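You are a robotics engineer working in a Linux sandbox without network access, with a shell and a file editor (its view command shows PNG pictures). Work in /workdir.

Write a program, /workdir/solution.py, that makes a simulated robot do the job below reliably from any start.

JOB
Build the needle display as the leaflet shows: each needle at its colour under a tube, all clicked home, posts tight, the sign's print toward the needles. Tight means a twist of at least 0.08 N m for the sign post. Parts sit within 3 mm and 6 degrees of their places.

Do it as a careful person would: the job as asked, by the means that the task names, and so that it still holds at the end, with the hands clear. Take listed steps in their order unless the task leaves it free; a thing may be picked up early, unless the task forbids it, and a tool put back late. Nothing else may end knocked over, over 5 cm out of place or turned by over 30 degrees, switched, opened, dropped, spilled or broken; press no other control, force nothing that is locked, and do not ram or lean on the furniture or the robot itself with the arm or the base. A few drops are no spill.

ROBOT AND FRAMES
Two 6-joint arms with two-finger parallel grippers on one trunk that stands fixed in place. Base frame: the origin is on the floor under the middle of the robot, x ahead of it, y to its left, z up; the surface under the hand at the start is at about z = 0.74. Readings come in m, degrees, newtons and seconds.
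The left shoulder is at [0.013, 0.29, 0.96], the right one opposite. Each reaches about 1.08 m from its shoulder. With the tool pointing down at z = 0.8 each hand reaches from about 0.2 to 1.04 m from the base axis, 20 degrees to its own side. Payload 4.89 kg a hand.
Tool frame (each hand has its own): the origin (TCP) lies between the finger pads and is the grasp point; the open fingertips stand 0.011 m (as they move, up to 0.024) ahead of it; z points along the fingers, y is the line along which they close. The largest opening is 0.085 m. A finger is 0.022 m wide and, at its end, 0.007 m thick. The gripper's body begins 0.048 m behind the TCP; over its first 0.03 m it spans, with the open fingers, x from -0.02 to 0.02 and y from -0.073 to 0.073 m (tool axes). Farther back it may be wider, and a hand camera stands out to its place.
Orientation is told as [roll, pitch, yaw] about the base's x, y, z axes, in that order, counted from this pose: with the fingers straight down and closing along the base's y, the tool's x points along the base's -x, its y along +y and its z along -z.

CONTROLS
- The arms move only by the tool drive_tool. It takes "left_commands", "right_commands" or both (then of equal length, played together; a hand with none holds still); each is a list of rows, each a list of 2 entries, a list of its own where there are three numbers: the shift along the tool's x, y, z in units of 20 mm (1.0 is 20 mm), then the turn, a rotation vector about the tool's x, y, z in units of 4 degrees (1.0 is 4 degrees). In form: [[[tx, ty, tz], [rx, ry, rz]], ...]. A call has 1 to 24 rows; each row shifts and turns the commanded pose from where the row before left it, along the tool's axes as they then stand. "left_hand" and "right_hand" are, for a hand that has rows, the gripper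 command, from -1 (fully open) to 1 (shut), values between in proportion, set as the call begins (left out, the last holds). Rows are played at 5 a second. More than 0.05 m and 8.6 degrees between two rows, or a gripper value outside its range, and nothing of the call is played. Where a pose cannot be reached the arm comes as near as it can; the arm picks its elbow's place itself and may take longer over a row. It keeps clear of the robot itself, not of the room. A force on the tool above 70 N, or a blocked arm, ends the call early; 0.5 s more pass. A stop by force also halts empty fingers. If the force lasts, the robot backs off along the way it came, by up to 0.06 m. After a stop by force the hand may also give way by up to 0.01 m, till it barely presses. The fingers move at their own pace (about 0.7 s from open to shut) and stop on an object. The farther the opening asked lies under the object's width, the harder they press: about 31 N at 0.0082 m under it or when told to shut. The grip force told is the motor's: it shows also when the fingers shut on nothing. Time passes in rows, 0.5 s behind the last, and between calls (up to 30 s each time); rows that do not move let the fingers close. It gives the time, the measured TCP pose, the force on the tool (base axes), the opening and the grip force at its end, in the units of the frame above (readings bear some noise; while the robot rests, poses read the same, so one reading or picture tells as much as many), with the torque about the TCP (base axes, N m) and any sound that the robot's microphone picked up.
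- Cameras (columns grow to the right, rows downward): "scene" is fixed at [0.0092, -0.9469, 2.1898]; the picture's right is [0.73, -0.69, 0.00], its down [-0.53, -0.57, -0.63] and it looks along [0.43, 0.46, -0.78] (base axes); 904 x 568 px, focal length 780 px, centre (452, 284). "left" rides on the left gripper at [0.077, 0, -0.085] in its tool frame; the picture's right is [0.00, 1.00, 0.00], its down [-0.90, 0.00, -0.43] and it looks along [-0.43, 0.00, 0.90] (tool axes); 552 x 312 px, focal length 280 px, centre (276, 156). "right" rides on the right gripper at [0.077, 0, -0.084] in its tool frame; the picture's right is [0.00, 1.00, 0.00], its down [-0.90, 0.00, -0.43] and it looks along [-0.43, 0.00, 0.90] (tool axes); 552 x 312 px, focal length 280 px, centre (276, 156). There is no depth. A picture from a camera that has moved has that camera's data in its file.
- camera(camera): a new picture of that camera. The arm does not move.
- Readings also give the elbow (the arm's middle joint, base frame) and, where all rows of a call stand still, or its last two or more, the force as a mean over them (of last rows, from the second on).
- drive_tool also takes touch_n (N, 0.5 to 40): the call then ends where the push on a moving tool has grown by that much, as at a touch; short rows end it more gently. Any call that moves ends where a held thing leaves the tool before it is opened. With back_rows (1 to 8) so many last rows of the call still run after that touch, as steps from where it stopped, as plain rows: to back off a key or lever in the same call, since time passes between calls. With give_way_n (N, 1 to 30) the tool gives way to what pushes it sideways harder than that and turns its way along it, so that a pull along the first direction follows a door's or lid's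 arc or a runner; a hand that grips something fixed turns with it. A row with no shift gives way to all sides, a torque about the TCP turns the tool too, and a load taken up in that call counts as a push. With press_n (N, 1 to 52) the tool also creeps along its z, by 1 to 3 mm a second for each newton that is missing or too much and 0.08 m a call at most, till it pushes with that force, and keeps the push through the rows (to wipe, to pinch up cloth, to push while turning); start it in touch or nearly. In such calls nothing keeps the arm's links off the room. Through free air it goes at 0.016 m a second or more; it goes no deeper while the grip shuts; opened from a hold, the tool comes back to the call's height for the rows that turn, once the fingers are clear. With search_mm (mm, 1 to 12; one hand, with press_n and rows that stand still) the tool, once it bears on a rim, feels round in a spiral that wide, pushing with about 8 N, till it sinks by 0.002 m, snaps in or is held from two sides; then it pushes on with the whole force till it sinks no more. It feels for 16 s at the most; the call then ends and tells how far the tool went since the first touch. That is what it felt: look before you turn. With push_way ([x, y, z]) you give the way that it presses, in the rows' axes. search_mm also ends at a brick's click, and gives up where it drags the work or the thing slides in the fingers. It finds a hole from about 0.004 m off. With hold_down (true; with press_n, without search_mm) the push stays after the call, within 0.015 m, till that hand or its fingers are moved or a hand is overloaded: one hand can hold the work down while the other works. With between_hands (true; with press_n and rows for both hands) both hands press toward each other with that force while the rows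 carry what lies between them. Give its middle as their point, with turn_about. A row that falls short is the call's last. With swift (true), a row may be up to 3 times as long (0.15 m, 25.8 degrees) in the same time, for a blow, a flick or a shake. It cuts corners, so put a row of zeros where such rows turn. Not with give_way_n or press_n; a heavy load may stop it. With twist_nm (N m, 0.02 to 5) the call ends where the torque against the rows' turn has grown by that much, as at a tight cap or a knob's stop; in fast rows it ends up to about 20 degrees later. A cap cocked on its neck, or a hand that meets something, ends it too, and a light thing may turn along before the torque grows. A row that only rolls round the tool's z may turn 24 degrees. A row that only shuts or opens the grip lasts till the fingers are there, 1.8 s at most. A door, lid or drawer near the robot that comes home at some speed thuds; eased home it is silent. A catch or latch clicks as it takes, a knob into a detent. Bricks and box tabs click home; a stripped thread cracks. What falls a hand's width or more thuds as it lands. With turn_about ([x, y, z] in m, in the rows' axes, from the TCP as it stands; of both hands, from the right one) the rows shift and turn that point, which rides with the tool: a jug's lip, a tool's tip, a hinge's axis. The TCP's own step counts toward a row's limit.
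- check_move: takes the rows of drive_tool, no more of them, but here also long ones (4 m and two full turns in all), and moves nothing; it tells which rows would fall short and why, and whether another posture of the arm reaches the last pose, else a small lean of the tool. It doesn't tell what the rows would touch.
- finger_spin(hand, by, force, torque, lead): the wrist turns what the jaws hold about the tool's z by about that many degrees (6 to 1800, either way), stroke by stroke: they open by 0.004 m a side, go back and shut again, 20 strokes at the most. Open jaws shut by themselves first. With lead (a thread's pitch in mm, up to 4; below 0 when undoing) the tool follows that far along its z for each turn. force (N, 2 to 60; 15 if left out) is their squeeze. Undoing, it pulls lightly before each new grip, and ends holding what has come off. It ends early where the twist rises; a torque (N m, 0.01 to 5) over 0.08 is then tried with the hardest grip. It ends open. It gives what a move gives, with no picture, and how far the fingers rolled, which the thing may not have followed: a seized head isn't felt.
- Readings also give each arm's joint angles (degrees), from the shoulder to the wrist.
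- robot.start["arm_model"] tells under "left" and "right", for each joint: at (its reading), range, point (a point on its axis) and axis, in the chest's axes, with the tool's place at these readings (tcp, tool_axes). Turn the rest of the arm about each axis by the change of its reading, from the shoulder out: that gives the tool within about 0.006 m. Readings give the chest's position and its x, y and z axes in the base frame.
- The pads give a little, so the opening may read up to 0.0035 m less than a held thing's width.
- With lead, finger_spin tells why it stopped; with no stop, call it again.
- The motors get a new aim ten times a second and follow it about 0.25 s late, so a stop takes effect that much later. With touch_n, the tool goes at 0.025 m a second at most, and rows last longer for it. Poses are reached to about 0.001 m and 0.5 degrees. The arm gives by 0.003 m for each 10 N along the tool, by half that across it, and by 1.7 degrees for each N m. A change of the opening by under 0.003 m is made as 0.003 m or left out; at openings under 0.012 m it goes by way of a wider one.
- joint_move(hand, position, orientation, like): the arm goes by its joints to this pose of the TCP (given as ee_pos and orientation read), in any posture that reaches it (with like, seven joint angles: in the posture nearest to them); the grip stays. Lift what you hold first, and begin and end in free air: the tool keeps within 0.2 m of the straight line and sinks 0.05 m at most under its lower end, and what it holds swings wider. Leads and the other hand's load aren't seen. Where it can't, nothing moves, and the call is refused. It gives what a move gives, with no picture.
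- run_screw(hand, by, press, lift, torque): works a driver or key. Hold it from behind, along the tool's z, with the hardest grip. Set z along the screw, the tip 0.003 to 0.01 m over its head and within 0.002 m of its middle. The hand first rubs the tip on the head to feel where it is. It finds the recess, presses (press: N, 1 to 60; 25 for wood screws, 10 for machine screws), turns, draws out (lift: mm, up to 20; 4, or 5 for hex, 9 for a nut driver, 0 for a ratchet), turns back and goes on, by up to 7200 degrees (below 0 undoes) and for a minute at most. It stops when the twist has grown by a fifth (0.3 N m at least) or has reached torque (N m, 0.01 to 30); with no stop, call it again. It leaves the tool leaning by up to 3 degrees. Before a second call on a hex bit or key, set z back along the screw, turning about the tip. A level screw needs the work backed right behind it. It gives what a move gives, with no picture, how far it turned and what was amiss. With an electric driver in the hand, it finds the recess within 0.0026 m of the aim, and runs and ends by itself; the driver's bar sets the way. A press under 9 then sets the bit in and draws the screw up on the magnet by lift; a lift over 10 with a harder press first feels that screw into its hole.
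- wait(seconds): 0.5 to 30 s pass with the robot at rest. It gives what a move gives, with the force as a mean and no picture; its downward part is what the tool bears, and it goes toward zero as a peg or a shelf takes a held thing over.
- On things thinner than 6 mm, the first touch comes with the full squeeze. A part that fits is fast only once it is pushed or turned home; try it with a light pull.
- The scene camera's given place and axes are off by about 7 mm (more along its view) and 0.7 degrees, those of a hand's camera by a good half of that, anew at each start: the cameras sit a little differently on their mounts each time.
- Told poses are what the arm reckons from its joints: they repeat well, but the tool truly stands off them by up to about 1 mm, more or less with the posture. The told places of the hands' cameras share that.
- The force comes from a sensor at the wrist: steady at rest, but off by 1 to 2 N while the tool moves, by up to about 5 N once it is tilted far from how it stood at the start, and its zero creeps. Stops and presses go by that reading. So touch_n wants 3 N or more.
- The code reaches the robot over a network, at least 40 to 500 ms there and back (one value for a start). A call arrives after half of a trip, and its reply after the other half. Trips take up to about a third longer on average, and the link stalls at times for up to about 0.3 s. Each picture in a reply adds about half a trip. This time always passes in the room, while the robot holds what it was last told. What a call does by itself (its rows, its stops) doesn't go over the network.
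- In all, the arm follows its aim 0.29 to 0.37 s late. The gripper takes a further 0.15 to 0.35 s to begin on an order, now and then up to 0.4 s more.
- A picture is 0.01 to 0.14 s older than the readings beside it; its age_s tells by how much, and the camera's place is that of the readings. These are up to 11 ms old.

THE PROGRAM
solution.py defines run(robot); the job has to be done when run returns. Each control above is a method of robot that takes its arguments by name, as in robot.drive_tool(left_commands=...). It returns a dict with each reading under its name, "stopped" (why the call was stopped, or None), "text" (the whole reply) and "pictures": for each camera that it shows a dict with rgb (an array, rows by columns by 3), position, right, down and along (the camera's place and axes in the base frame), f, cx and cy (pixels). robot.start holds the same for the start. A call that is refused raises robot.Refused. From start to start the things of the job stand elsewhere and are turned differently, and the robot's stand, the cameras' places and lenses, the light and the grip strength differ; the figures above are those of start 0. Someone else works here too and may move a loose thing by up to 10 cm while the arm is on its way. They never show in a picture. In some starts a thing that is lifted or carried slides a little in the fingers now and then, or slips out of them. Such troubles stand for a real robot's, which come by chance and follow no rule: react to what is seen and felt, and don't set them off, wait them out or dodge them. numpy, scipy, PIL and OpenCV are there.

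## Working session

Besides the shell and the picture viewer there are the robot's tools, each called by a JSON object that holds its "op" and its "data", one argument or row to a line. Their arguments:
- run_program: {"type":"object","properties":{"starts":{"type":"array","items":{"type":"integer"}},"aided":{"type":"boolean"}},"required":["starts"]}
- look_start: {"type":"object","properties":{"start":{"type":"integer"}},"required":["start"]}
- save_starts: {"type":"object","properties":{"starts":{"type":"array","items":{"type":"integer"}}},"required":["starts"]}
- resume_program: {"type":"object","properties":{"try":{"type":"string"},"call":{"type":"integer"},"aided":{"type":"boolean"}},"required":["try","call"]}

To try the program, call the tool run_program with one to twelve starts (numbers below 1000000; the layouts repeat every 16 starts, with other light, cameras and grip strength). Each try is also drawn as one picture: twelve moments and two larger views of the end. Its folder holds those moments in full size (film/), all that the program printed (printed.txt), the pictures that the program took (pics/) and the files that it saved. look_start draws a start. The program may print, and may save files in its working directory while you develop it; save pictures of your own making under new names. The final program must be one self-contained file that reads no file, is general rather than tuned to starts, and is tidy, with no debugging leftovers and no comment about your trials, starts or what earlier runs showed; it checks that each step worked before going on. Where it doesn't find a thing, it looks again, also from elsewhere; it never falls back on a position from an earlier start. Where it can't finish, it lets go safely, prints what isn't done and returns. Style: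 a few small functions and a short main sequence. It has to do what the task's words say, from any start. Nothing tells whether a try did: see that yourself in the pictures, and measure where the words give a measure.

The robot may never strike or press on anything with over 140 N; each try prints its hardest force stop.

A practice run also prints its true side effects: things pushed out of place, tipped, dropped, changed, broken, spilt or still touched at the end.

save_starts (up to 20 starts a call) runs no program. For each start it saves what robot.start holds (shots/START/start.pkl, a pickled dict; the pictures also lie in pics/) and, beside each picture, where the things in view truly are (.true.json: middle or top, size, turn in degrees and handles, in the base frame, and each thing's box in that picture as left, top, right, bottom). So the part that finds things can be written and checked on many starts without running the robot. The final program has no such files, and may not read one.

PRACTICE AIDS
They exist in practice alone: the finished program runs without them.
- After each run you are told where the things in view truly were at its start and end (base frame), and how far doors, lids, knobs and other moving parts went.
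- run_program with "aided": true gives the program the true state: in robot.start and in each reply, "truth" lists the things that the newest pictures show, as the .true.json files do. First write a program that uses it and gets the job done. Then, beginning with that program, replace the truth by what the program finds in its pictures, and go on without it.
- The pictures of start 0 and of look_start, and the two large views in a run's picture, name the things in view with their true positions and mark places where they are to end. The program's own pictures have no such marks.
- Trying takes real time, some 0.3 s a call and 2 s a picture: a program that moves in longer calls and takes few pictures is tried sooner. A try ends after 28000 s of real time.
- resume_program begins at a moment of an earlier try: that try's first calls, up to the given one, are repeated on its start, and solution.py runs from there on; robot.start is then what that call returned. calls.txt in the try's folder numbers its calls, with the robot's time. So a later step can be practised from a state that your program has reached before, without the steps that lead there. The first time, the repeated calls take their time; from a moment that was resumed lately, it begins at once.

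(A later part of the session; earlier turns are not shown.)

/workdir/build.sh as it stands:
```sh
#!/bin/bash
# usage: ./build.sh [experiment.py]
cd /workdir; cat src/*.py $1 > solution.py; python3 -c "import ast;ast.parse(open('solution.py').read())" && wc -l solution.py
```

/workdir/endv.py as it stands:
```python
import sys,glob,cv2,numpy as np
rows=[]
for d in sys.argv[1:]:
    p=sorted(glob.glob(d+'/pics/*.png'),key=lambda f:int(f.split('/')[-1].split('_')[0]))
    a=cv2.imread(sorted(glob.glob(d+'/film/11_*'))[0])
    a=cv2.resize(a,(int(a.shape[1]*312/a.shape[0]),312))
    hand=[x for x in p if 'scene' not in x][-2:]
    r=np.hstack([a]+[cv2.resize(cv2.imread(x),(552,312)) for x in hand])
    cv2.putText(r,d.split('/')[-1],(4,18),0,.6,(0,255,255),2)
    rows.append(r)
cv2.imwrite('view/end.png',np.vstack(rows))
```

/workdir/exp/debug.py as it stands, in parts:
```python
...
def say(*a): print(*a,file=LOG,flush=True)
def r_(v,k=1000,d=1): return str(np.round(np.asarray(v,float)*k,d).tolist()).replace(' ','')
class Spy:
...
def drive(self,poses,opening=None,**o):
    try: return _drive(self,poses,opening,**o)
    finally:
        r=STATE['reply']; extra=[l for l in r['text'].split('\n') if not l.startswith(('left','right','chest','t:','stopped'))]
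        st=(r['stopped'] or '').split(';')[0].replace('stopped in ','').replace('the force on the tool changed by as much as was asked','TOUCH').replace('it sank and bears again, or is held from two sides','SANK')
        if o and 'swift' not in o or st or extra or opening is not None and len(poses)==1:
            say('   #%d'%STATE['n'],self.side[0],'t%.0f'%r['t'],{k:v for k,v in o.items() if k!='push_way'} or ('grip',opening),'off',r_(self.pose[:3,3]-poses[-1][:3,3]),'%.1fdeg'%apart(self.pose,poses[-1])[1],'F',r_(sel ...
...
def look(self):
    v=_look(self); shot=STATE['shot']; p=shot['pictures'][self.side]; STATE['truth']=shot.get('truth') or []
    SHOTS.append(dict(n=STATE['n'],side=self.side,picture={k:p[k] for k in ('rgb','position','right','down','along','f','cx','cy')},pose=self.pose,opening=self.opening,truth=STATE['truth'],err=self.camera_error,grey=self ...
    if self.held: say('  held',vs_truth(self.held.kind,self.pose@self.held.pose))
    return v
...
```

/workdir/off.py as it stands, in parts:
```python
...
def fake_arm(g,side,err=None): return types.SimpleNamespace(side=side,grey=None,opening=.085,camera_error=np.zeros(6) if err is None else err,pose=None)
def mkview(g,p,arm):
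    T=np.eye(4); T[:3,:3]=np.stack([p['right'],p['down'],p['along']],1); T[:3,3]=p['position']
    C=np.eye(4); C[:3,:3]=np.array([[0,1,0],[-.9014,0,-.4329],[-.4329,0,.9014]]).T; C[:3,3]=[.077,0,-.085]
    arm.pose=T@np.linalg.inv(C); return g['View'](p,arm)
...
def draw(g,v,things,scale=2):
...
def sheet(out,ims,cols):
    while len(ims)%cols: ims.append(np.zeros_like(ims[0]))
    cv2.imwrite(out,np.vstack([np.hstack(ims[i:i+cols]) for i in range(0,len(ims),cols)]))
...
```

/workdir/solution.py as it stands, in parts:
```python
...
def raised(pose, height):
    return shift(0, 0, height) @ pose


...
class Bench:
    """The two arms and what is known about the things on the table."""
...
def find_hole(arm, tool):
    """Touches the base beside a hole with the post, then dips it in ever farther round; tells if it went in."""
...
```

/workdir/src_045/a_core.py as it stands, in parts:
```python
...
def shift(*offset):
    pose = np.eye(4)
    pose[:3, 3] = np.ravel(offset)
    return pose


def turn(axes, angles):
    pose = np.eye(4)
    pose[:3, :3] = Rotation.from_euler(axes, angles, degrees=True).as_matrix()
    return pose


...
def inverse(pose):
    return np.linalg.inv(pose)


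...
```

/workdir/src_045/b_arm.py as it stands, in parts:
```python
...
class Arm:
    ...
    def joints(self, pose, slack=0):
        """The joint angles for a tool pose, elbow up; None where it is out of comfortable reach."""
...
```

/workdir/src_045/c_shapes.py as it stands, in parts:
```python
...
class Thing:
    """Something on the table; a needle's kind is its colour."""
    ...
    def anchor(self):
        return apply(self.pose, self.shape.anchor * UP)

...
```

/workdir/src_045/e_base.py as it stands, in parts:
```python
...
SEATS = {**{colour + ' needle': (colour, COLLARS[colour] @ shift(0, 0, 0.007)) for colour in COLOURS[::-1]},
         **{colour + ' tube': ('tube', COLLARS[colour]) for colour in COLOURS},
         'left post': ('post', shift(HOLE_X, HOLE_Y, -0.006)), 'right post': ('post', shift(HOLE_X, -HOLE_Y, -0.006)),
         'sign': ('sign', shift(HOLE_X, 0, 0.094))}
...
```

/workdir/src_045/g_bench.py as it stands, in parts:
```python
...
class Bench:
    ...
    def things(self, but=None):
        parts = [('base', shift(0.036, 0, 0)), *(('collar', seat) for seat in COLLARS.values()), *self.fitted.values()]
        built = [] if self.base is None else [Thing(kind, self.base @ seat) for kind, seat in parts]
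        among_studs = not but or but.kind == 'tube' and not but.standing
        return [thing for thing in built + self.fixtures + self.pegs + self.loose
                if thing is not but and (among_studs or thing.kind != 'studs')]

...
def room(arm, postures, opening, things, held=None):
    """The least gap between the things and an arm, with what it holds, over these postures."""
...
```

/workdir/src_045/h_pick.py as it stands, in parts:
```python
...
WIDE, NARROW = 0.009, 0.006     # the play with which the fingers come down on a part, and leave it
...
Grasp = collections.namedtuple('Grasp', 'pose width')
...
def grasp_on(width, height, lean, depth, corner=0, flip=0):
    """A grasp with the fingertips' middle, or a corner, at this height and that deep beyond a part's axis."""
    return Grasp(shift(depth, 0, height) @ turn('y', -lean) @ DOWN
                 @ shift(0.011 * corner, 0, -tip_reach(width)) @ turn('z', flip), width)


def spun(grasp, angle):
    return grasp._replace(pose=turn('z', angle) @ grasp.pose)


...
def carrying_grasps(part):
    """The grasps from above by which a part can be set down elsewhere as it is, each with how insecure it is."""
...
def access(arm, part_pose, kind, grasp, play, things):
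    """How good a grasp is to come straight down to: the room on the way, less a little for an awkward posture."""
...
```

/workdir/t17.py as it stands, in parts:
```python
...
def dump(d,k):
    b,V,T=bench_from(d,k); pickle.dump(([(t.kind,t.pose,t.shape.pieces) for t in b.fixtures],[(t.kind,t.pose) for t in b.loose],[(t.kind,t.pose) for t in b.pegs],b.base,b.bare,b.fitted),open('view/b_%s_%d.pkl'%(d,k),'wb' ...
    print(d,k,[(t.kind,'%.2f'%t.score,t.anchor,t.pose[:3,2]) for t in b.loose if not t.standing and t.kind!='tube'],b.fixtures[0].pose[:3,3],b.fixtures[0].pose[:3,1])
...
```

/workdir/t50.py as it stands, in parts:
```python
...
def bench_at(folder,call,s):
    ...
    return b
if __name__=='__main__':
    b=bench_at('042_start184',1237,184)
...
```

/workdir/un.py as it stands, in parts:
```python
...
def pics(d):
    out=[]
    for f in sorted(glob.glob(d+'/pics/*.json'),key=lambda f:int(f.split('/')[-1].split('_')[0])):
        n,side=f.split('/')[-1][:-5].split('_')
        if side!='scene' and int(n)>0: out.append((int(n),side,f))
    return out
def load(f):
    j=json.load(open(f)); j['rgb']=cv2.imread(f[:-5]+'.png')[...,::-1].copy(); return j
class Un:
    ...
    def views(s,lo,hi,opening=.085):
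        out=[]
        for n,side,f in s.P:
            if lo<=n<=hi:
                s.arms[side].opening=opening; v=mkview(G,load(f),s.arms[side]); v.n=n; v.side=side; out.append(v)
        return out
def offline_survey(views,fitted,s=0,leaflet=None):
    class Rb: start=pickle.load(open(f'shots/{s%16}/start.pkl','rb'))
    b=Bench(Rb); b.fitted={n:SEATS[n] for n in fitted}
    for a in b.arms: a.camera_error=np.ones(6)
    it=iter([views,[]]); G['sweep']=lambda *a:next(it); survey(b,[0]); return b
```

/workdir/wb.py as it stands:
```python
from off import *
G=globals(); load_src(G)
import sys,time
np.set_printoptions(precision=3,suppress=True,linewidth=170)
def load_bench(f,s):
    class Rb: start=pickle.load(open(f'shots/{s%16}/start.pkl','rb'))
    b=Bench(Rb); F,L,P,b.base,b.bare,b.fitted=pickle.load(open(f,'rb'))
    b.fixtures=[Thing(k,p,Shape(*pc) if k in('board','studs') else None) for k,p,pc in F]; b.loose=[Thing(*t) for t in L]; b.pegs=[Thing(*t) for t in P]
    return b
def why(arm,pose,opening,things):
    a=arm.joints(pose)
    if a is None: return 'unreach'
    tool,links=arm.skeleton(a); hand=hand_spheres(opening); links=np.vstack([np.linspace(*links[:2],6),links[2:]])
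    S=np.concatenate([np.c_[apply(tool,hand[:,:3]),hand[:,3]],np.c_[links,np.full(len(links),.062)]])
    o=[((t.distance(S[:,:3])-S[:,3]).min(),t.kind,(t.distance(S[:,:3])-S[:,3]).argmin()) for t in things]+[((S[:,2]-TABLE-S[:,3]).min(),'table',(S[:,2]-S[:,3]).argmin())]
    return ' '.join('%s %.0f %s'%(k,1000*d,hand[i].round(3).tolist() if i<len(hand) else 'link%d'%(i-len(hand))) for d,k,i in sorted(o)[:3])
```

View /workdir/view/x.png

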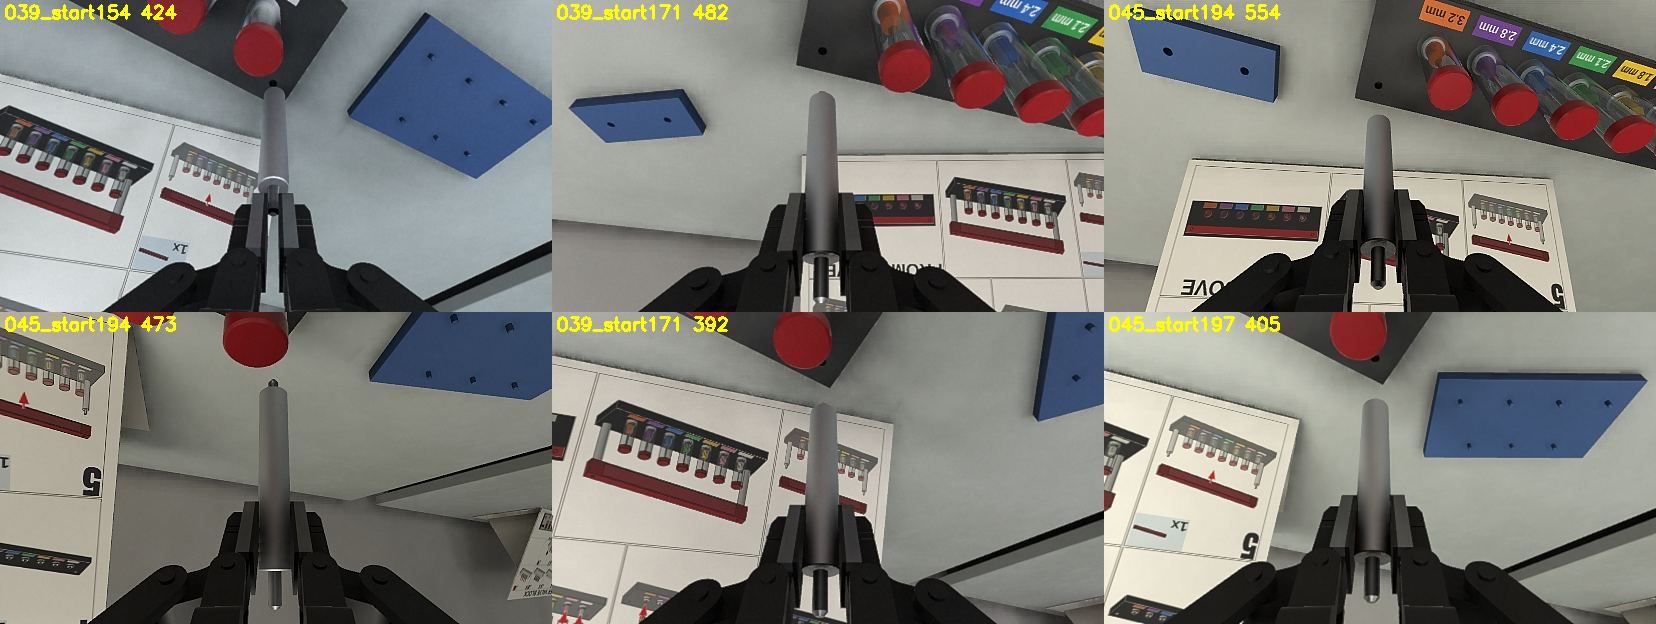

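```bash
cd /workdir && export OMP_NUM_THREADS=1 && cat > t52.py <<'EOF'
"""hover pictures of held posts in unaided runs"""
from un import *
def hovers(d):
    C=[l.split() for l in open(d+'/calls.txt')]; cams=[int(w[0]) for w in C if w[-1]=='camera']; P=pics(d); out=[]
    assert len(P)==len(cams)
    gaps=np.diff(cams+[len(C)])-1; T={int(w[0]):float(w[1]) for w in C}
    for k in range(len(cams)-2):
        # the tightening follows: a picture, then some 40 calls that take over 100 s
        if k>60 and gaps[k]>9 and (gaps[k]>200 or 36<gaps[k+1]<70 and T[cams[k+2]]-T[cams[k+1]]>90): out.append((cams[k],gaps[k],P[k]))
    return out
if __name__=='__main__':
  D=[]
  for d in sorted(glob.glob('runs/03[789]_*')+glob.glob('runs/045_*')):
    H=hovers(d)
    if not H: continue
    u=Un(d)
    for call,n,(k,side,f) in H:
        D.append((d[5:],call,int(n),side,load(f),u.arms[side].camera_error,u.arms[side].grey))
    print(d,[(c,int(n)) for c,n,_ in H],flush=True)
  pickle.dump(D,open('view/hovers.pkl','wb'))
EOF
time python3 t52.py; cat > t53.py <<'EOF'
from un import *
D=pickle.load(open('view/hovers.pkl','rb')); ims=[]
def hv(e):
    d,call,n,side,p,err,grey=e; a=fake_arm(G,side,err); a.grey=grey; a.opening=.0155; v=mkview(G,p,a); tool=a.pose
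    lean=np.degrees(np.arccos(-tool[2,2])); L=min((15,25,35,45,38,52),key=lambda l:abs(l-lean))
    g=grasp_on(.016,.08,L,.003) if L not in(38,52) else grasp_on(.016,.04,L,.008-.0024,1)
    return v,tool,Thing('post',tool@inverse(g.pose)),L
if __name__=='__main__':
  for e in sorted(D,key=lambda e:-e[2])[:20]:
    v,tool,post,L=hv(e); im=draw(G,v,[post],2)[:,392:712].copy(); cv2.putText(im,'%s n%d L%d'%(e[0][-3:],e[2],L),(4,20),0,.7,(0,255,255),2); ims.append(im)
  sheet('view/x.png',ims[:10],5)
EOF
python3 t53.py
```

```text
runs/037_start140 [(480, 14), (550, 13)]
runs/037_start141 [(480, 13)]
runs/037_start142 [(730, 14), (805, 10)]
runs/037_start143 [(470, 17), (552, 14)]
runs/037_start144 [(464, 41)]
runs/037_start145 [(493, 17), (569, 12)]
runs/038_start146 [(465, 24), (551, 14)]
runs/038_start147 [(426, 17), (504, 23)]
runs/038_start148 [(557, 16), (632, 14)]
runs/038_start149 [(497, 43), (602, 20)]
runs/038_start150 [(479, 26), (567, 12)]
runs/038_start151 [(448, 15), (522, 14)]
runs/039_start153 [(495, 15)]
runs/039_start154 [(424, 472), (962, 17), (1056, 18)]
runs/039_start155 [(397, 17), (478, 15)]
runs/039_start168 [(480, 16), (574, 12)]
runs/039_start171 [(392, 27), (482, 495), (1058, 14)]
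runs/039_start174 [(534, 15)]
runs/039_start177 [(532, 22), (610, 13)]
runs/045_start192 [(538, 17), (615, 14)]
runs/045_start193 [(540, 15), (620, 12)]
runs/045_start194 [(473, 16), (554, 311), (963, 38)]
runs/045_start195 [(494, 16), (567, 14)]
runs/045_start196 [(538, 14), (612, 12)]
runs/045_start197 [(405, 16), (483, 14)]
real	1m10.559s
user	1m9.492s
sys	0m1.531s
```

View /workdir/view/x.png

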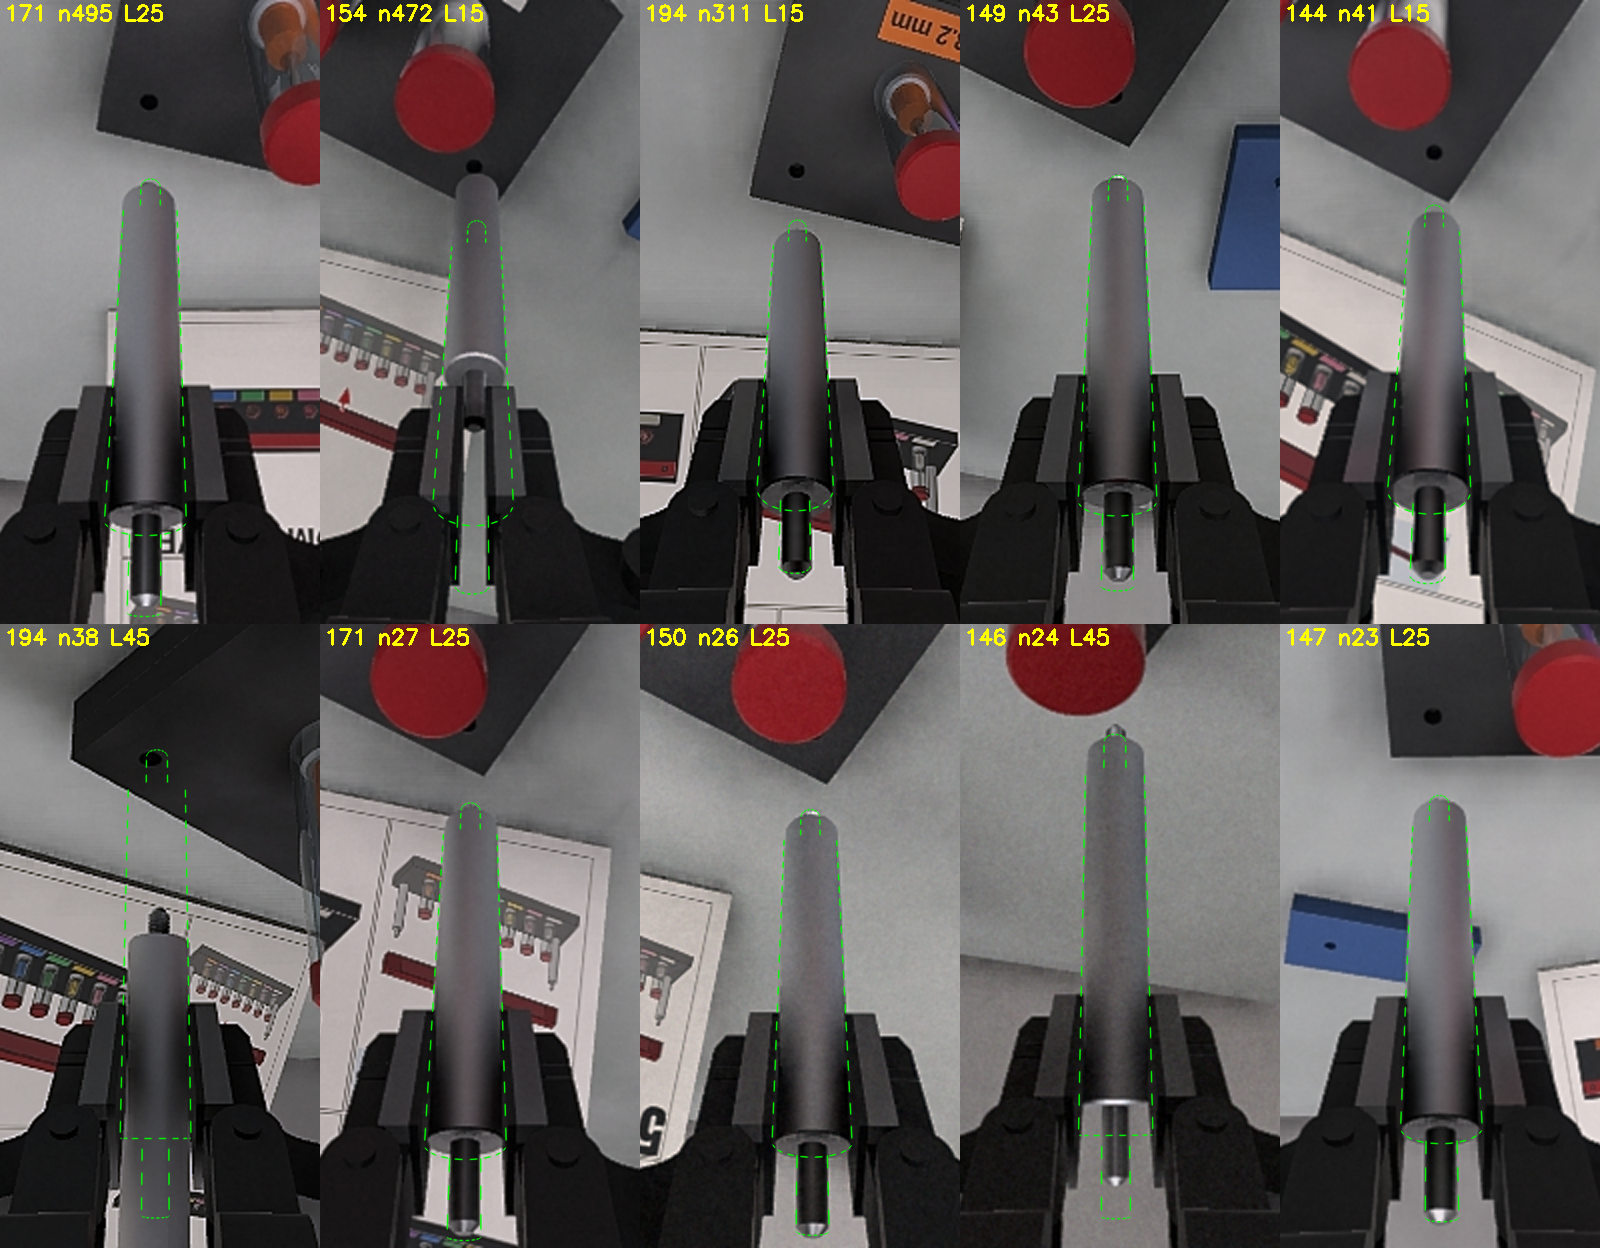

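{"op": "run_program", "data": {
  "starts": [198,199,200,201],
  "aided": false
}}

```text
start 198: the program ran to its end; ended at 1606 s after 694 calls; force stops 0; side effects: none; picture: runs/046_start198/film.png
truly, at the start (base frame, m): header sign middle [0.669, 0.02, 0.757], turned 90.0 degrees; white sample needle middle [0.836, 0.267, 0.779], turned -104.0 degrees; pink sample needle middle [0.776, 0.259, 0.779], turned -104.0 degrees; yellow sample needle middle [0.825, 0.224, 0.779], turned -104.0 degrees; green sample needle middle [0.798, 0.347, 0.779], turned -104.0 degrees; blue sample needle middle [0.765, 0.216, 0.779], turned -104.0 degrees; purple sample needle middle [0.787, 0.303, 0.779], turned -104.0 degrees; orange sample needle middle [0.847, 0.311, 0.779], turned -104.0 degrees; cover tube middle [0.792, -0.27, 0.752], turned -135.0 degrees; cover tube middle [0.694, -0.363, 0.752], turned -169.0 degrees; cover tube middle [0.666, -0.421, 0.752], turned 144.0 degrees; cover tube middle [0.745, -0.536, 0.752], turned -126.0 degrees; cover tube middle [0.881, -0.354, 0.752], turned 170.0 degrees; cover tube middle [0.81, -0.401, 0.789], turned -95.0 degrees; cover tube middle [0.857, -0.472, 0.752], turned -19.0 degrees; sign post middle [0.931, -0.296, 0.805], turned -94.0 degrees
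truly, at the end (base frame, m): header sign middle [0.879, -0.052, 0.876], turned -90.0 degrees; white sample needle middle [0.837, 0.075, 0.799], turned -119.0 degrees; pink sample needle middle [0.837, 0.033, 0.799], turned -124.0 degrees; yellow sample needle middle [0.837, -0.009, 0.799], turned -121.0 degrees; green sample needle middle [0.837, -0.051, 0.799], turned -135.0 degrees; blue sample needle middle [0.838, -0.093, 0.799], turned -139.0 degrees; purple sample needle middle [0.838, -0.135, 0.799], turned 175.0 degrees; orange sample needle middle [0.838, -0.177, 0.799], turned -119.0 degrees; cover tube middle [0.838, -0.135, 0.802], turned -119.0 degrees; cover tube middle [0.837, -0.009, 0.802], turned -105.0 degrees; cover tube middle [0.837, 0.033, 0.802], turned -119.0 degrees; cover tube middle [0.837, -0.051, 0.802], turned 36.0 degrees; cover tube middle [0.838, -0.177, 0.802], turned -123.0 degrees; cover tube middle [0.837, 0.075, 0.802], turned -50.0 degrees; cover tube middle [0.838, -0.093, 0.802], turned 130.0 degrees; sign post middle [0.879, 0.107, 0.815], turned -79.0 degrees
Setback: a part slipped out of the fingers.

start 199: the program ran to its end; ended at 1396 s after 604 calls; force stops 0; side effects: none; picture: runs/046_start199/film.png
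truly, at the start (base frame, m): header sign middle [0.664, -0.056, 0.757], turned -99.0 degrees; white sample needle middle [0.893, 0.276, 0.779], turned -102.0 degrees; pink sample needle middle [0.833, 0.265, 0.779], turned -102.0 degrees; yellow sample needle middle [0.884, 0.231, 0.779], turned -102.0 degrees; green sample needle middle [0.851, 0.353, 0.779], turned -102.0 degrees; blue sample needle middle [0.824, 0.221, 0.779], turned -102.0 degrees; purple sample needle middle [0.842, 0.309, 0.779], turned -102.0 degrees; orange sample needle middle [0.902, 0.32, 0.779], turned -102.0 degrees; cover tube middle [0.766, -0.196, 0.752], turned 117.0 degrees; cover tube middle [0.634, -0.32, 0.752], turned 172.0 degrees; cover tube middle [0.664, -0.401, 0.789], turned -118.0 degrees; cover tube middle [0.671, -0.47, 0.764], turned -100.0 degrees; cover tube middle [0.814, -0.329, 0.752], turned 47.0 degrees; cover tube middle [0.724, -0.407, 0.789], turned -118.0 degrees; cover tube middle [0.831, -0.381, 0.752], turned -126.0 degrees; sign post middle [0.872, -0.278, 0.805], turned -73.0 degrees
truly, at the end (base frame, m): header sign middle [0.878, -0.05, 0.876], turned -90.0 degrees; white sample needle middle [0.836, 0.076, 0.799], turned -124.0 degrees; pink sample needle middle [0.835, 0.034, 0.799], turned -119.0 degrees; yellow sample needle middle [0.835, -0.008, 0.799], turned -119.0 degrees; green sample needle middle [0.835, -0.05, 0.799], turned -135.0 degrees; blue sample needle middle [0.835, -0.092, 0.799], turned -132.0 degrees; purple sample needle middle [0.835, -0.134, 0.799], turned 174.0 degrees; orange sample needle middle [0.835, -0.176, 0.799], turned -116.0 degrees; cover tube middle [0.835, -0.05, 0.802], turned -62.0 degrees;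 cover tube middle [0.835, -0.008, 0.802], turned -31.0 degrees; cover tube middle [0.835, 0.034, 0.802], turned -44.0 degrees; cover tube middle [0.835, -0.092, 0.802], turned -135.0 degrees; cover tube middle [0.835, -0.176, 0.802], turned 59.0 degrees; cover tube middle [0.836, 0.076, 0.802], turned -74.0 degrees; cover tube middle [0.835, -0.134, 0.802], turned 90.0 degrees; sign post middle [0.878, 0.108, 0.815], turned -37.0 degrees

start 200: the program ran to its end; ended at 1607 s after 735 calls; force stops 0; side effects: none; picture: runs/046_start200/film.png
truly, at the start (base frame, m): header sign middle [0.735, -0.01, 0.757], turned 92.0 degrees; white sample needle middle [0.935, 0.283, 0.779], turned -87.0 degrees; pink sample needle middle [0.88, 0.258, 0.779], turned -87.0 degrees; yellow sample needle middle [0.937, 0.238, 0.779], turned -87.0 degrees; green sample needle middle [0.876, 0.348, 0.779], turned -87.0 degrees; blue sample needle middle [0.882, 0.213, 0.779], turned -87.0 degrees; purple sample needle middle [0.878, 0.303, 0.779], turned -87.0 degrees; orange sample needle middle [0.933, 0.328, 0.779], turned -87.0 degrees; cover tube middle [0.737, -0.248, 0.752], turned -49.0 degrees; cover tube middle [0.691, -0.328, 0.752], turned -72.0 degrees; cover tube middle [0.701, -0.447, 0.752], turned 26.0 degrees; cover tube middle [0.746, -0.521, 0.752], turned -58.0 degrees; cover tube middle [0.83, -0.302, 0.764], turned -42.0 degrees; cover tube middle [0.856, -0.367, 0.789], turned -87.0 degrees; cover tube middle [0.87, -0.492, 0.752], turned -105.0 degrees; sign post middle [0.947, -0.275, 0.805], turned -68.0 degrees
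truly, at the end (base frame, m): header sign middle [0.925, -0.051, 0.876], turned -89.0 degrees; white sample needle middle [0.882, 0.075, 0.799], turned -102.0 degrees; pink sample needle middle [0.882, 0.033, 0.799], turned -100.0 degrees; yellow sample needle middle [0.883, -0.009, 0.799], turned -118.0 degrees; green sample needle middle [0.884, -0.051, 0.799], turned -117.0 degrees; blue sample needle middle [0.884, -0.093, 0.799], turned -133.0 degrees; purple sample needle middle [0.885, -0.135, 0.799], turned -116.0 degrees; orange sample needle middle [0.885, -0.177, 0.799], turned -26.0 degrees; cover tube middle [0.884, -0.051, 0.802], turned 121.0 degrees; cover tube middle [0.882, 0.033, 0.802], turned -91.0 degrees; cover tube middle [0.884, -0.093, 0.802], turned -95.0 degrees; cover tube middle [0.883, -0.009, 0.802], turned -14.0 degrees; cover tube middle [0.885, -0.177, 0.802], turned -119.0 degrees; cover tube middle [0.882, 0.075, 0.802], turned -52.0 degrees; cover tube middle [0.885, -0.135, 0.802], turned 152.0 degrees; sign post middle [0.923, 0.108, 0.815], turned -31.0 degrees
Setback: the fingers met something on their way down.
Setback: a part slipped out of the fingers.

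start 201: the program ran to its end; ended at 1779 s after 812 calls; force stops 0; side effects: none; picture: runs/046_start201/film.png
truly, at the start (base frame, m): header sign middle [0.642, 0.091, 0.757], turned 85.0 degrees; white sample needle middle [0.768, 0.383, 0.779], turned -95.0 degrees; pink sample needle middle [0.71, 0.365, 0.779], turned -95.0 degrees; yellow sample needle middle [0.764, 0.338, 0.779], turned -95.0 degrees; green sample needle middle [0.718, 0.455, 0.779], turned -95.0 degrees; blue sample needle middle [0.707, 0.32, 0.779], turned -95.0 degrees; purple sample needle middle [0.714, 0.41, 0.779], turned -95.0 degrees; orange sample needle middle [0.772, 0.427, 0.779], turned -95.0 degrees; cover tube middle [0.72, -0.119, 0.752], turned -84.0 degrees; cover tube middle [0.756, -0.293, 0.789], turned -60.0 degrees; cover tube middle [0.778, -0.332, 0.789], turned -60.0 degrees; cover tube middle [0.668, -0.307, 0.752], turned 79.0 degrees; cover tube middle [0.817, -0.168, 0.752], turned 4.0 degrees; cover tube middle [0.872, -0.261, 0.76], turned 108.0 degrees; cover tube middle [0.824, -0.357, 0.764], turned 8.0 degrees; sign post middle [0.89, -0.189, 0.805], turned -60.0 degrees
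truly, at the end (base frame, m): header sign middle [0.642, 0.091, 0.757], turned 85.0 degrees; white sample needle middle [0.835, 0.176, 0.799], turned -126.0 degrees; pink sample needle middle [0.835, 0.134, 0.799], turned -126.0 degrees; yellow sample needle middle [0.835, 0.092, 0.799], turned -126.0 degrees; green sample needle middle [0.835, 0.05, 0.799], turned -125.0 degrees; blue sample needle middle [0.835, 0.008, 0.799], turned -119.0 degrees; purple sample needle middle [0.835, -0.034, 0.799], turned 173.0 degrees; orange sample needle middle [0.835, -0.076, 0.799], turned -100.0 degrees; cover tube middle [0.835, 0.092, 0.802], turned -98.0 degrees; cover tube middle [0.835, 0.176, 0.802], turned -15.0 degrees; cover tube middle [0.835, 0.134, 0.802], turned -15.0 degrees; cover tube middle [0.835, 0.05, 0.802], turned -101.0 degrees; cover tube middle [0.835, 0.008, 0.802], turned -149.0 degrees; cover tube middle [1.119, -0.158, 0.752], turned -15.0 degrees; cover tube middle [0.835, -0.034, 0.802], turned -96.0 degrees; sign post middle [0.89, -0.189, 0.805], turned -60.0 degrees
Setback: a part slipped out of the fingers.
Setback: no part for the orange tube is to be seen, or to be got at.
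Setback: no part for the orange tube is to be seen, or to be got at.
Setback: no part for the orange tube is to be seen, or to be got at.
Setback: no part for the orange tube is to be seen, or to be got at.
Setback: no part for the orange tube is to be seen, or to be got at.
Setback: no part for the orange tube is to be seen, or to be got at.
Not done: orange tube, left post, right post, sign, left post tight, right post tight
```

```bash
cd /workdir && python3 endv.py runs/046_start*
```

```text
(no output)
```

View /workdir/view/end.png

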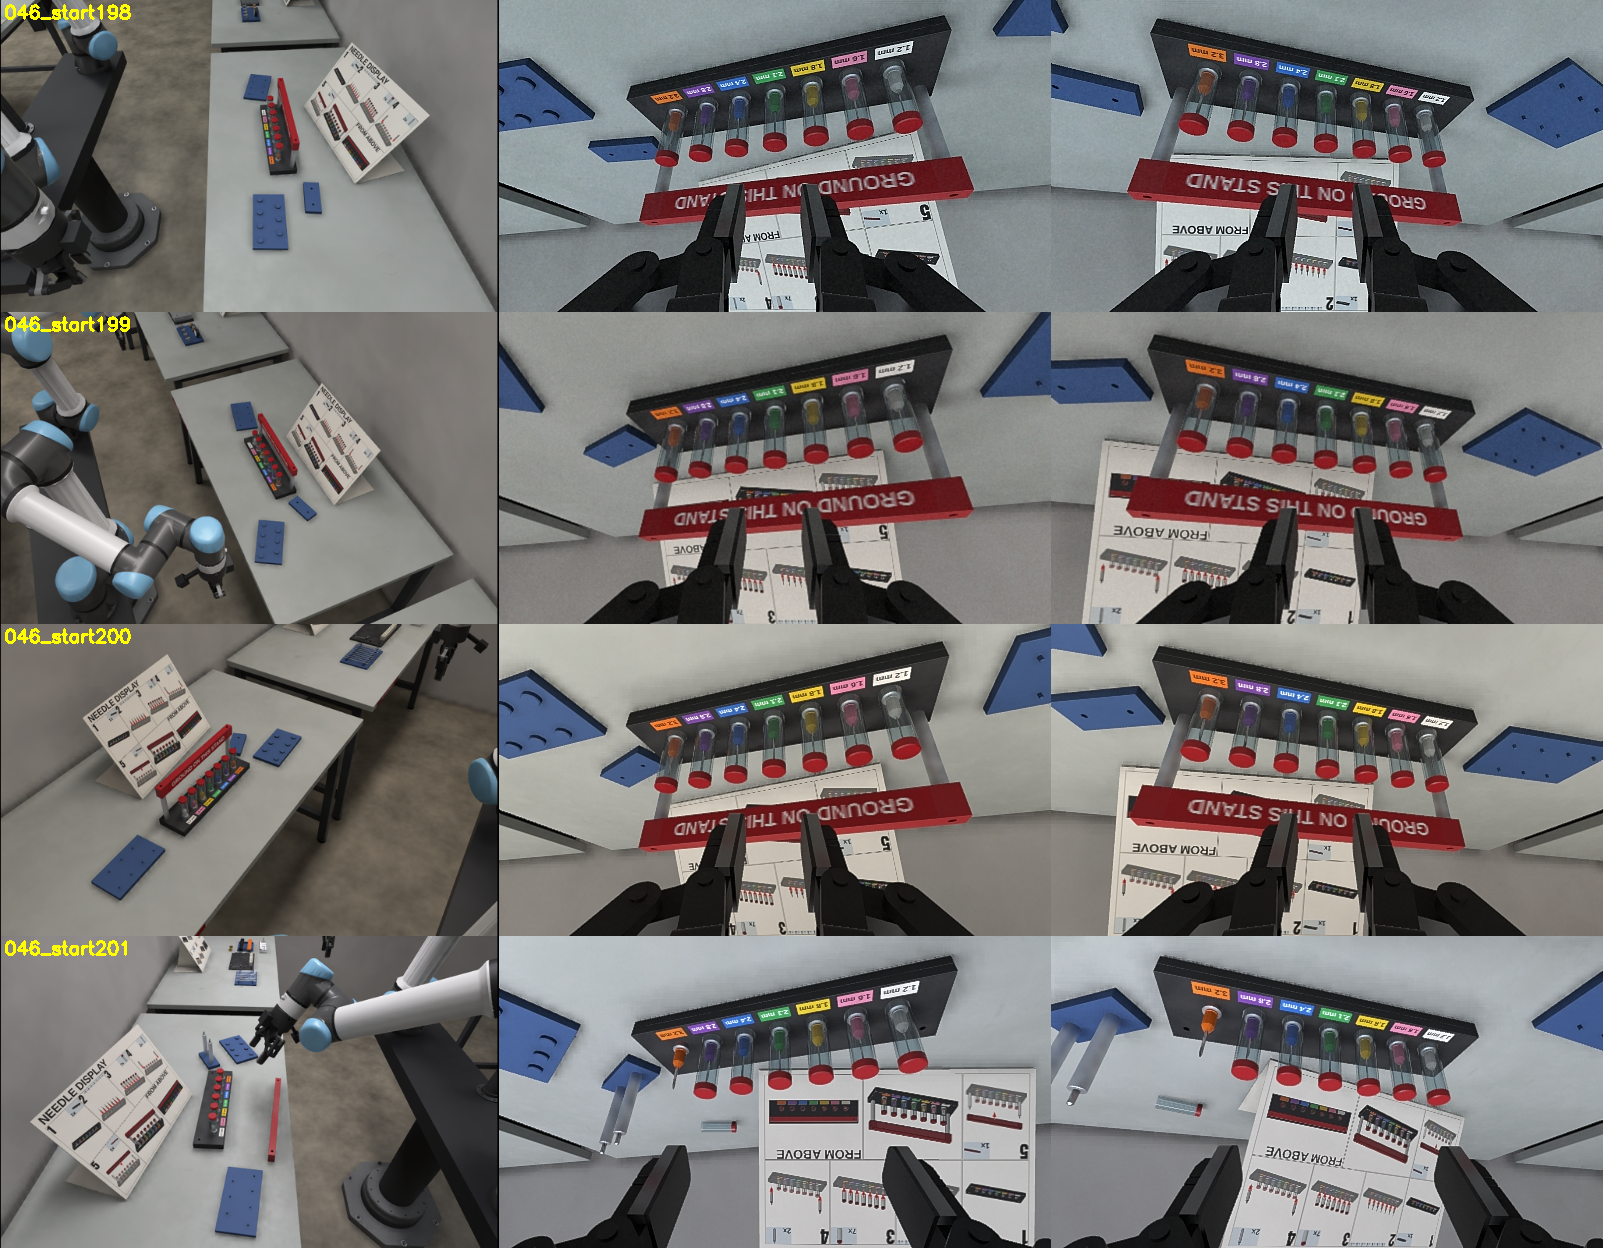

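View /workdir/runs/046_start201/film.png

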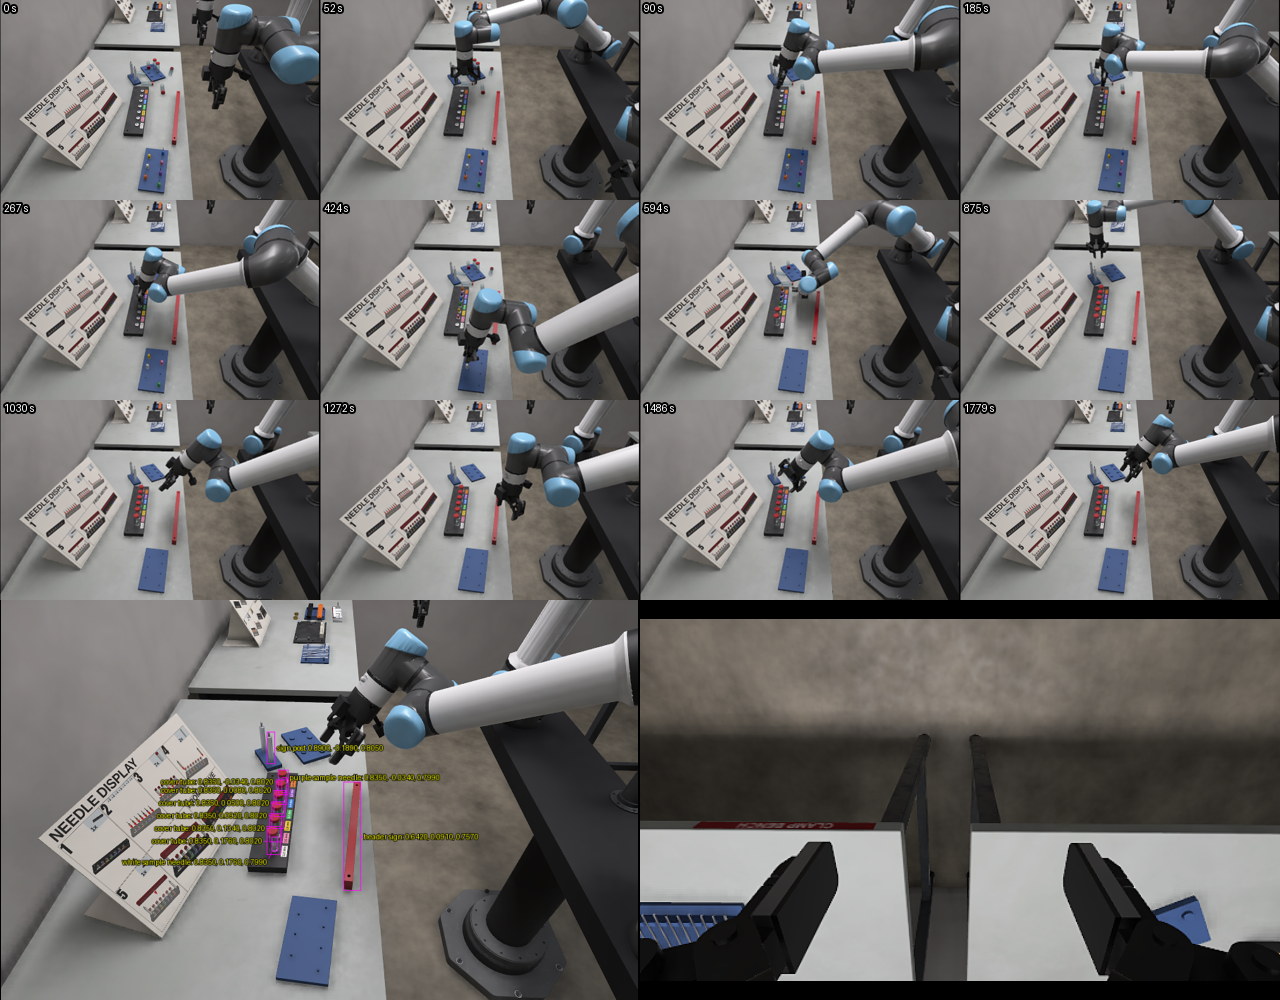

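```bash
cd /workdir && export OMP_NUM_THREADS=1 && cat > t54.py <<'EOF'
from un import *
d='runs/046_start201'; u=Un(d)
C=[l.split() for l in open(d+'/calls.txt')]; cams=[int(w[0]) for w in C if w[-1]=='camera']
sides=''.join(s[0] for n,s,f in u.P); print(sides)
import re
ms=[m for m in re.finditer(r'r{9,}l{9,}',sides)]; out=[]
for m in ms[1:]:
    nl=len(m[0])-m[0].index('l'); k=18 if nl>=18 else 9; a=m.start()+m[0].index('l')-k
    V=u.views(u.P[a][0],u.P[a+2*k-1][0]); done=list(SEATS)[:13] if out else list(SEATS)[:7]
    if out or 0:
        b=offline_survey(V,done,201); print(cams[a],cams[a+2*k-1],[(t.kind,t.anchor.round(3).tolist(),round(t.score,2)) for t in b.loose],flush=True)
        pickle.dump(([(t.kind,t.pose,t.shape.pieces) for t in b.fixtures],[(t.kind,t.pose) for t in b.loose],[],b.base,b.bare,b.fitted),open('b201_%d.pkl'%cams[a+2*k-1],'wb'))
    out.append(a)
EOF
time python3 t54.py
```

```text
rrrrrrrrrrrrllllllllllllllllllllllllllllllllllllllllllrrrrrrrrrrrrrrrrllllrrrrrrrrrrrrrrrrrrrrlllllllllllrrrrrrrrrrrrrrrrrrllllllllllllllllllllrrrrrrrrrlllllllllllrrrrrrrrrrrrrrrrrrllllllllllllllllllllrrrrrrrrrlllllllllllrrrrrrrrrrrrrrrrrrllllllllllllllllllll
444 521 [('sign', [0.643, 0.092, 0.757], np.float64(0.68)), ('tube', [1.128, -0.128, 0.752], np.float64(0.63)), ('post', [0.92, -0.239, 0.802], np.float64(0.52)), ('post', [0.89, -0.188, 0.802], np.float64(0.47))]
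535 572 [('sign', [0.643, 0.091, 0.757], np.float64(0.62)), ('tube', [1.123, -0.127, 0.756], np.float64(0.71)), ('post', [0.922, -0.241, 0.802], np.float64(0.69)), ('post', [0.891, -0.188, 0.802], np.float64(0.62))]
585 662 [('sign', [0.643, 0.091, 0.757], np.float64(0.67)), ('tube', [1.128, -0.126, 0.752], np.float64(0.58)), ('post', [0.92, -0.239, 0.802], np.float64(0.51)), ('post', [0.891, -0.188, 0.802], np.float64(0.45))]
676 713 [('sign', [0.643, 0.092, 0.757], np.float64(0.67)), ('tube', [1.129, -0.127, 0.752], np.float64(0.49)), ('post', [0.89, -0.188, 0.802], np.float64(0.71)), ('post', [0.921, -0.239, 0.802], np.float64(0.7))]
726 803 [('sign', [0.643, 0.091, 0.757], np.float64(0.65)), ('tube', [1.128, -0.128, 0.752], np.float64(0.65)), ('post', [0.92, -0.24, 0.802], np.float64(0.58))]
real	1m21.823s
user	1m21.177s
sys	0m1.327s
```

```bash
cd /workdir && export OMP_NUM_THREADS=1 && cat > t55.py <<'EOF'
from wb import *
import itertools
b=load_bench('b201_521.pkl',201); part=[t for t in b.loose if t.kind=='tube'][0]; things=b.things(part); out=[]
print(part.pose[:3,2],[(t.kind,t.pose[:3,3]) for t in b.fixtures])
length,radius=.075,.011; arm=b.arms[1]
for roll,edge,flip,lean,depth in itertools.product((22,28,35,42,48,55,62),(.85,1),(90,-90),(90,),(.005,.002)):
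  for side in (1,-1):
    ends=grasp_on(length,length/2,lean,depth).pose@shift(0,.011*edge*side,0)
    g=spun(Grasp(ends@turn('z',flip),length),roll*side); p=part.pose@g.pose
    if arm.joints(p) is not None: out.append((room(arm,[arm.joints(p)],length+WIDE,things),access(arm,part.pose,'tube',g,WIDE,things),roll*side,edge,flip,depth,why(arm,p,length+WIDE,things)))
for o in sorted(out,key=lambda o:-o[0])[:24]: print('%.1f %.1f'%(1000*o[0],1000*o[1]),*o[2:])
import t50
b=t50.bench_at('042_start180',2000,180); print([(t.kind,t.anchor,t.pose[:3,2]) for t in b.loose]); part=[t for t in b.loose if t.kind=='post'][0]; things=b.things(part); out=[]
for g,risk in carrying_grasps(part):
    p=part.pose@g.pose; arm=b.arms[1]
    if arm.joints(p) is not None: out.append((room(arm,[arm.joints(p)],g.width+WIDE,things),access(arm,part.pose,'post',g,WIDE,things),round(np.degrees(np.arccos(-p[2,2]))),why(arm,p,g.width+WIDE,things)))
for o in sorted(out,key=lambda o:-o[0])[:8]: print('%.1f %.1f'%(1000*o[0],1000*o[1]),*o[2:])
EOF
python3 t55.py
```

```text
[0.263 0.965 0.   ] [('leaflet', array([1.013, 0.19 , 0.734])), ('board', array([0.741, 0.384, 0.74 ])), ('studs', array([0.741, 0.384, 0.74 ])), ('board', array([ 0.792, -0.297,  0.74 ])), ('studs', array([ 0.792, -0.297,  0.74 ])), ('board', array([ 0.906, -0.214,  0.74 ]))]
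[('sign', array([ 0.67 , -0.059,  0.757]), array([0., 0., 1.])), ('post', array([ 1.063, -0.224,  0.748]), array([ 0.87 , -0.494,  0.   ]))]
-2.4 -inf 32 leaflet -2 [0.007, 0.034, -0.032, 0.012] table -2 [0.011, -0.02, 0.023, 0.0] tube 42 link6
-2.4 -inf 32 leaflet -2 [-0.007, -0.034, -0.032, 0.012] table -2 [-0.011, 0.02, 0.023, 0.0] tube 42 link6
-4.2 -inf 35 table -4 [-0.011, -0.02, 0.023, 0.0] leaflet -1 [0.004, 0.02, 0.023, 0.0] board 39 [0.007, -0.058, -0.075, 0.012]
-4.2 -inf 35 table -4 [-0.011, 0.02, 0.023, 0.0] leaflet -1 [-0.004, -0.02, 0.023, 0.0] board 39 [-0.007, 0.058, -0.075, 0.012]
-4.2 -inf 35 table -4 [-0.011, -0.02, 0.023, 0.0] leaflet -1 [-0.004, 0.02, 0.023, 0.0] board 36 [0.007, -0.058, -0.075, 0.012]
-4.2 -inf 35 table -4 [-0.011, 0.02, 0.023, 0.0] leaflet -1 [0.004, -0.02, 0.023, 0.0] board 36 [-0.007, 0.058, -0.075, 0.012]
-4.2 -inf 35 table -4 [-0.011, -0.02, 0.023, 0.0] leaflet -1 [-0.011, 0.02, 0.023, 0.0] board 33 [0.007, -0.052, -0.064, 0.012]
-4.2 -inf 35 table -4 [-0.011, 0.02, 0.023, 0.0] leaflet -1 [0.011, -0.02, 0.023, 0.0] board 33 [-0.007, 0.052, -0.064, 0.012]
```

```bash
cd /workdir && cat > exp/e22.py <<'EOF'

# practice only: replays the hole search of 045_start194 from #554
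def post_truth():
    T=[t for t in STATE['reply'].get('truth') or [] if 'post' in t['name'] and t['centre'][1]<0]
    return ' '.join('%s tilt %s'%(r_(t['centre']),t['tilt']) for t in T)
_feel=feel_to
def feel_to(arm,pose,force=4):
    r=_feel(arm,pose,force); STATE['k']=STATE.get('k',0)+1
    say('peck',STATE['k'],'aim',r_(pose[:3,3]-STATE['tool'][:3,3]),'at',r_(arm.pose[:3,3]-STATE['tool'][:3,3]),'F',r_(arm.force,1),'gap %.1f'%(1000*arm.opening),post_truth())
    if STATE['k']%12==2: arm.look()
    return r
def run(robot):
    spy=Spy(robot); b=Bench(spy); arm=b.arms[1]; STATE['n']=554
    try:
        arm.drive([arm.pose]); arm.held=Thing('post',inverse(grasp_on(.016,.08,15,.003).pose))
        STATE['tool']=tool=raised(arm.pose,-.055); say('tool',r_(tool[:3,3]),'foot',r_((tool@arm.held.pose)[:3,3]),post_truth())
        say(find_hole(arm,tool)); arm.look(); say(post_truth())
    finally: pickle.dump(SHOTS,open('shots.pkl','wb'))
EOF
./build.sh "exp/debug.py exp/e22.py"; sed -n 550,557p runs/045_start194/calls.txt
```

```text
1688 solution.py
550 1332.0 s drive_tool
551 1332.9 s drive_tool
552 1333.9 s drive_tool
553 1334.8 s drive_tool
554 1335.0 s camera
555 1336.3 s drive_tool
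556 1337.2 s drive_tool
557 1339.3 s drive_tool
```

{"op": "resume_program", "data": {
  "try": "045_start194",
  "call": 553,
  "aided": true
}}

```text
start 194: the program ran to its end; ended at 1350 s after 15 calls; force stops 0; side effects: sd post is still touched; picture: runs/047_start194/film.png
truly, at the start (base frame, m): header sign middle [0.708, 0.022, 0.757], turned -78.0 degrees; white sample needle middle [0.903, 0.401, 0.779], turned -70.0 degrees; pink sample needle middle [0.859, 0.36, 0.779], turned -70.0 degrees; yellow sample needle middle [0.919, 0.358, 0.779], turned -70.0 degrees; green sample needle middle [0.827, 0.445, 0.779], turned -70.0 degrees; blue sample needle middle [0.874, 0.318, 0.779], turned -70.0 degrees; purple sample needle middle [0.843, 0.402, 0.779], turned -70.0 degrees; orange sample needle middle [0.888, 0.443, 0.779], turned -70.0 degrees; cover tube middle [0.724, -0.164, 0.752], turned 103.0 degrees; cover tube middle [0.721, -0.2, 0.752], turned -61.0 degrees; cover tube middle [0.782, -0.288, 0.789], turned -90.0 degrees; cover tube middle [0.708, -0.319, 0.752], turned -34.0 degrees; cover tube middle [0.836, -0.16, 0.762], turned -14.0 degrees; cover tube middle [0.904, -0.242, 0.761], turned 158.0 degrees; cover tube middle [0.887, -0.289, 0.752], turned 0.0 degrees; sign post middle [0.95, -0.22, 0.805], turned -90.0 degrees
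truly, at the end (base frame, m): header sign middle [0.708, 0.022, 0.757], turned -78.0 degrees; green sample needle middle [0.885, 0.05, 0.799], turned -92.0 degrees; blue sample needle middle [0.885, 0.008, 0.799], turned -125.0 degrees; purple sample needle middle [0.885, -0.034, 0.799], turned -37.0 degrees; orange sample needle middle [0.886, -0.076, 0.799], turned -100.0 degrees; cover tube middle [0.885, 0.008, 0.802], turned 95.0 degrees; cover tube middle [0.885, -0.034, 0.802], turned 62.0 degrees; cover tube middle [0.884, 0.176, 0.802], turned -54.0 degrees; cover tube middle [0.885, 0.05, 0.802], turned -118.0 degrees; cover tube middle [0.886, -0.076, 0.802], turned 150.0 degrees; sign post middle [0.928, -0.107, 0.819], turned -75.0 degrees; sign post middle [0.925, 0.209, 0.815], turned -56.0 degrees; post board middle [0.95, -0.25, 0.747], turned -90.0 degrees; display plinth middle [0.898, 0.051, 0.76], turned -90.0 degrees; leaflet middle [1.133, -0.061, 0.873], turned -79.0 degrees; tube board middle [0.81, -0.265, 0.749], turned -90.0 degrees
```

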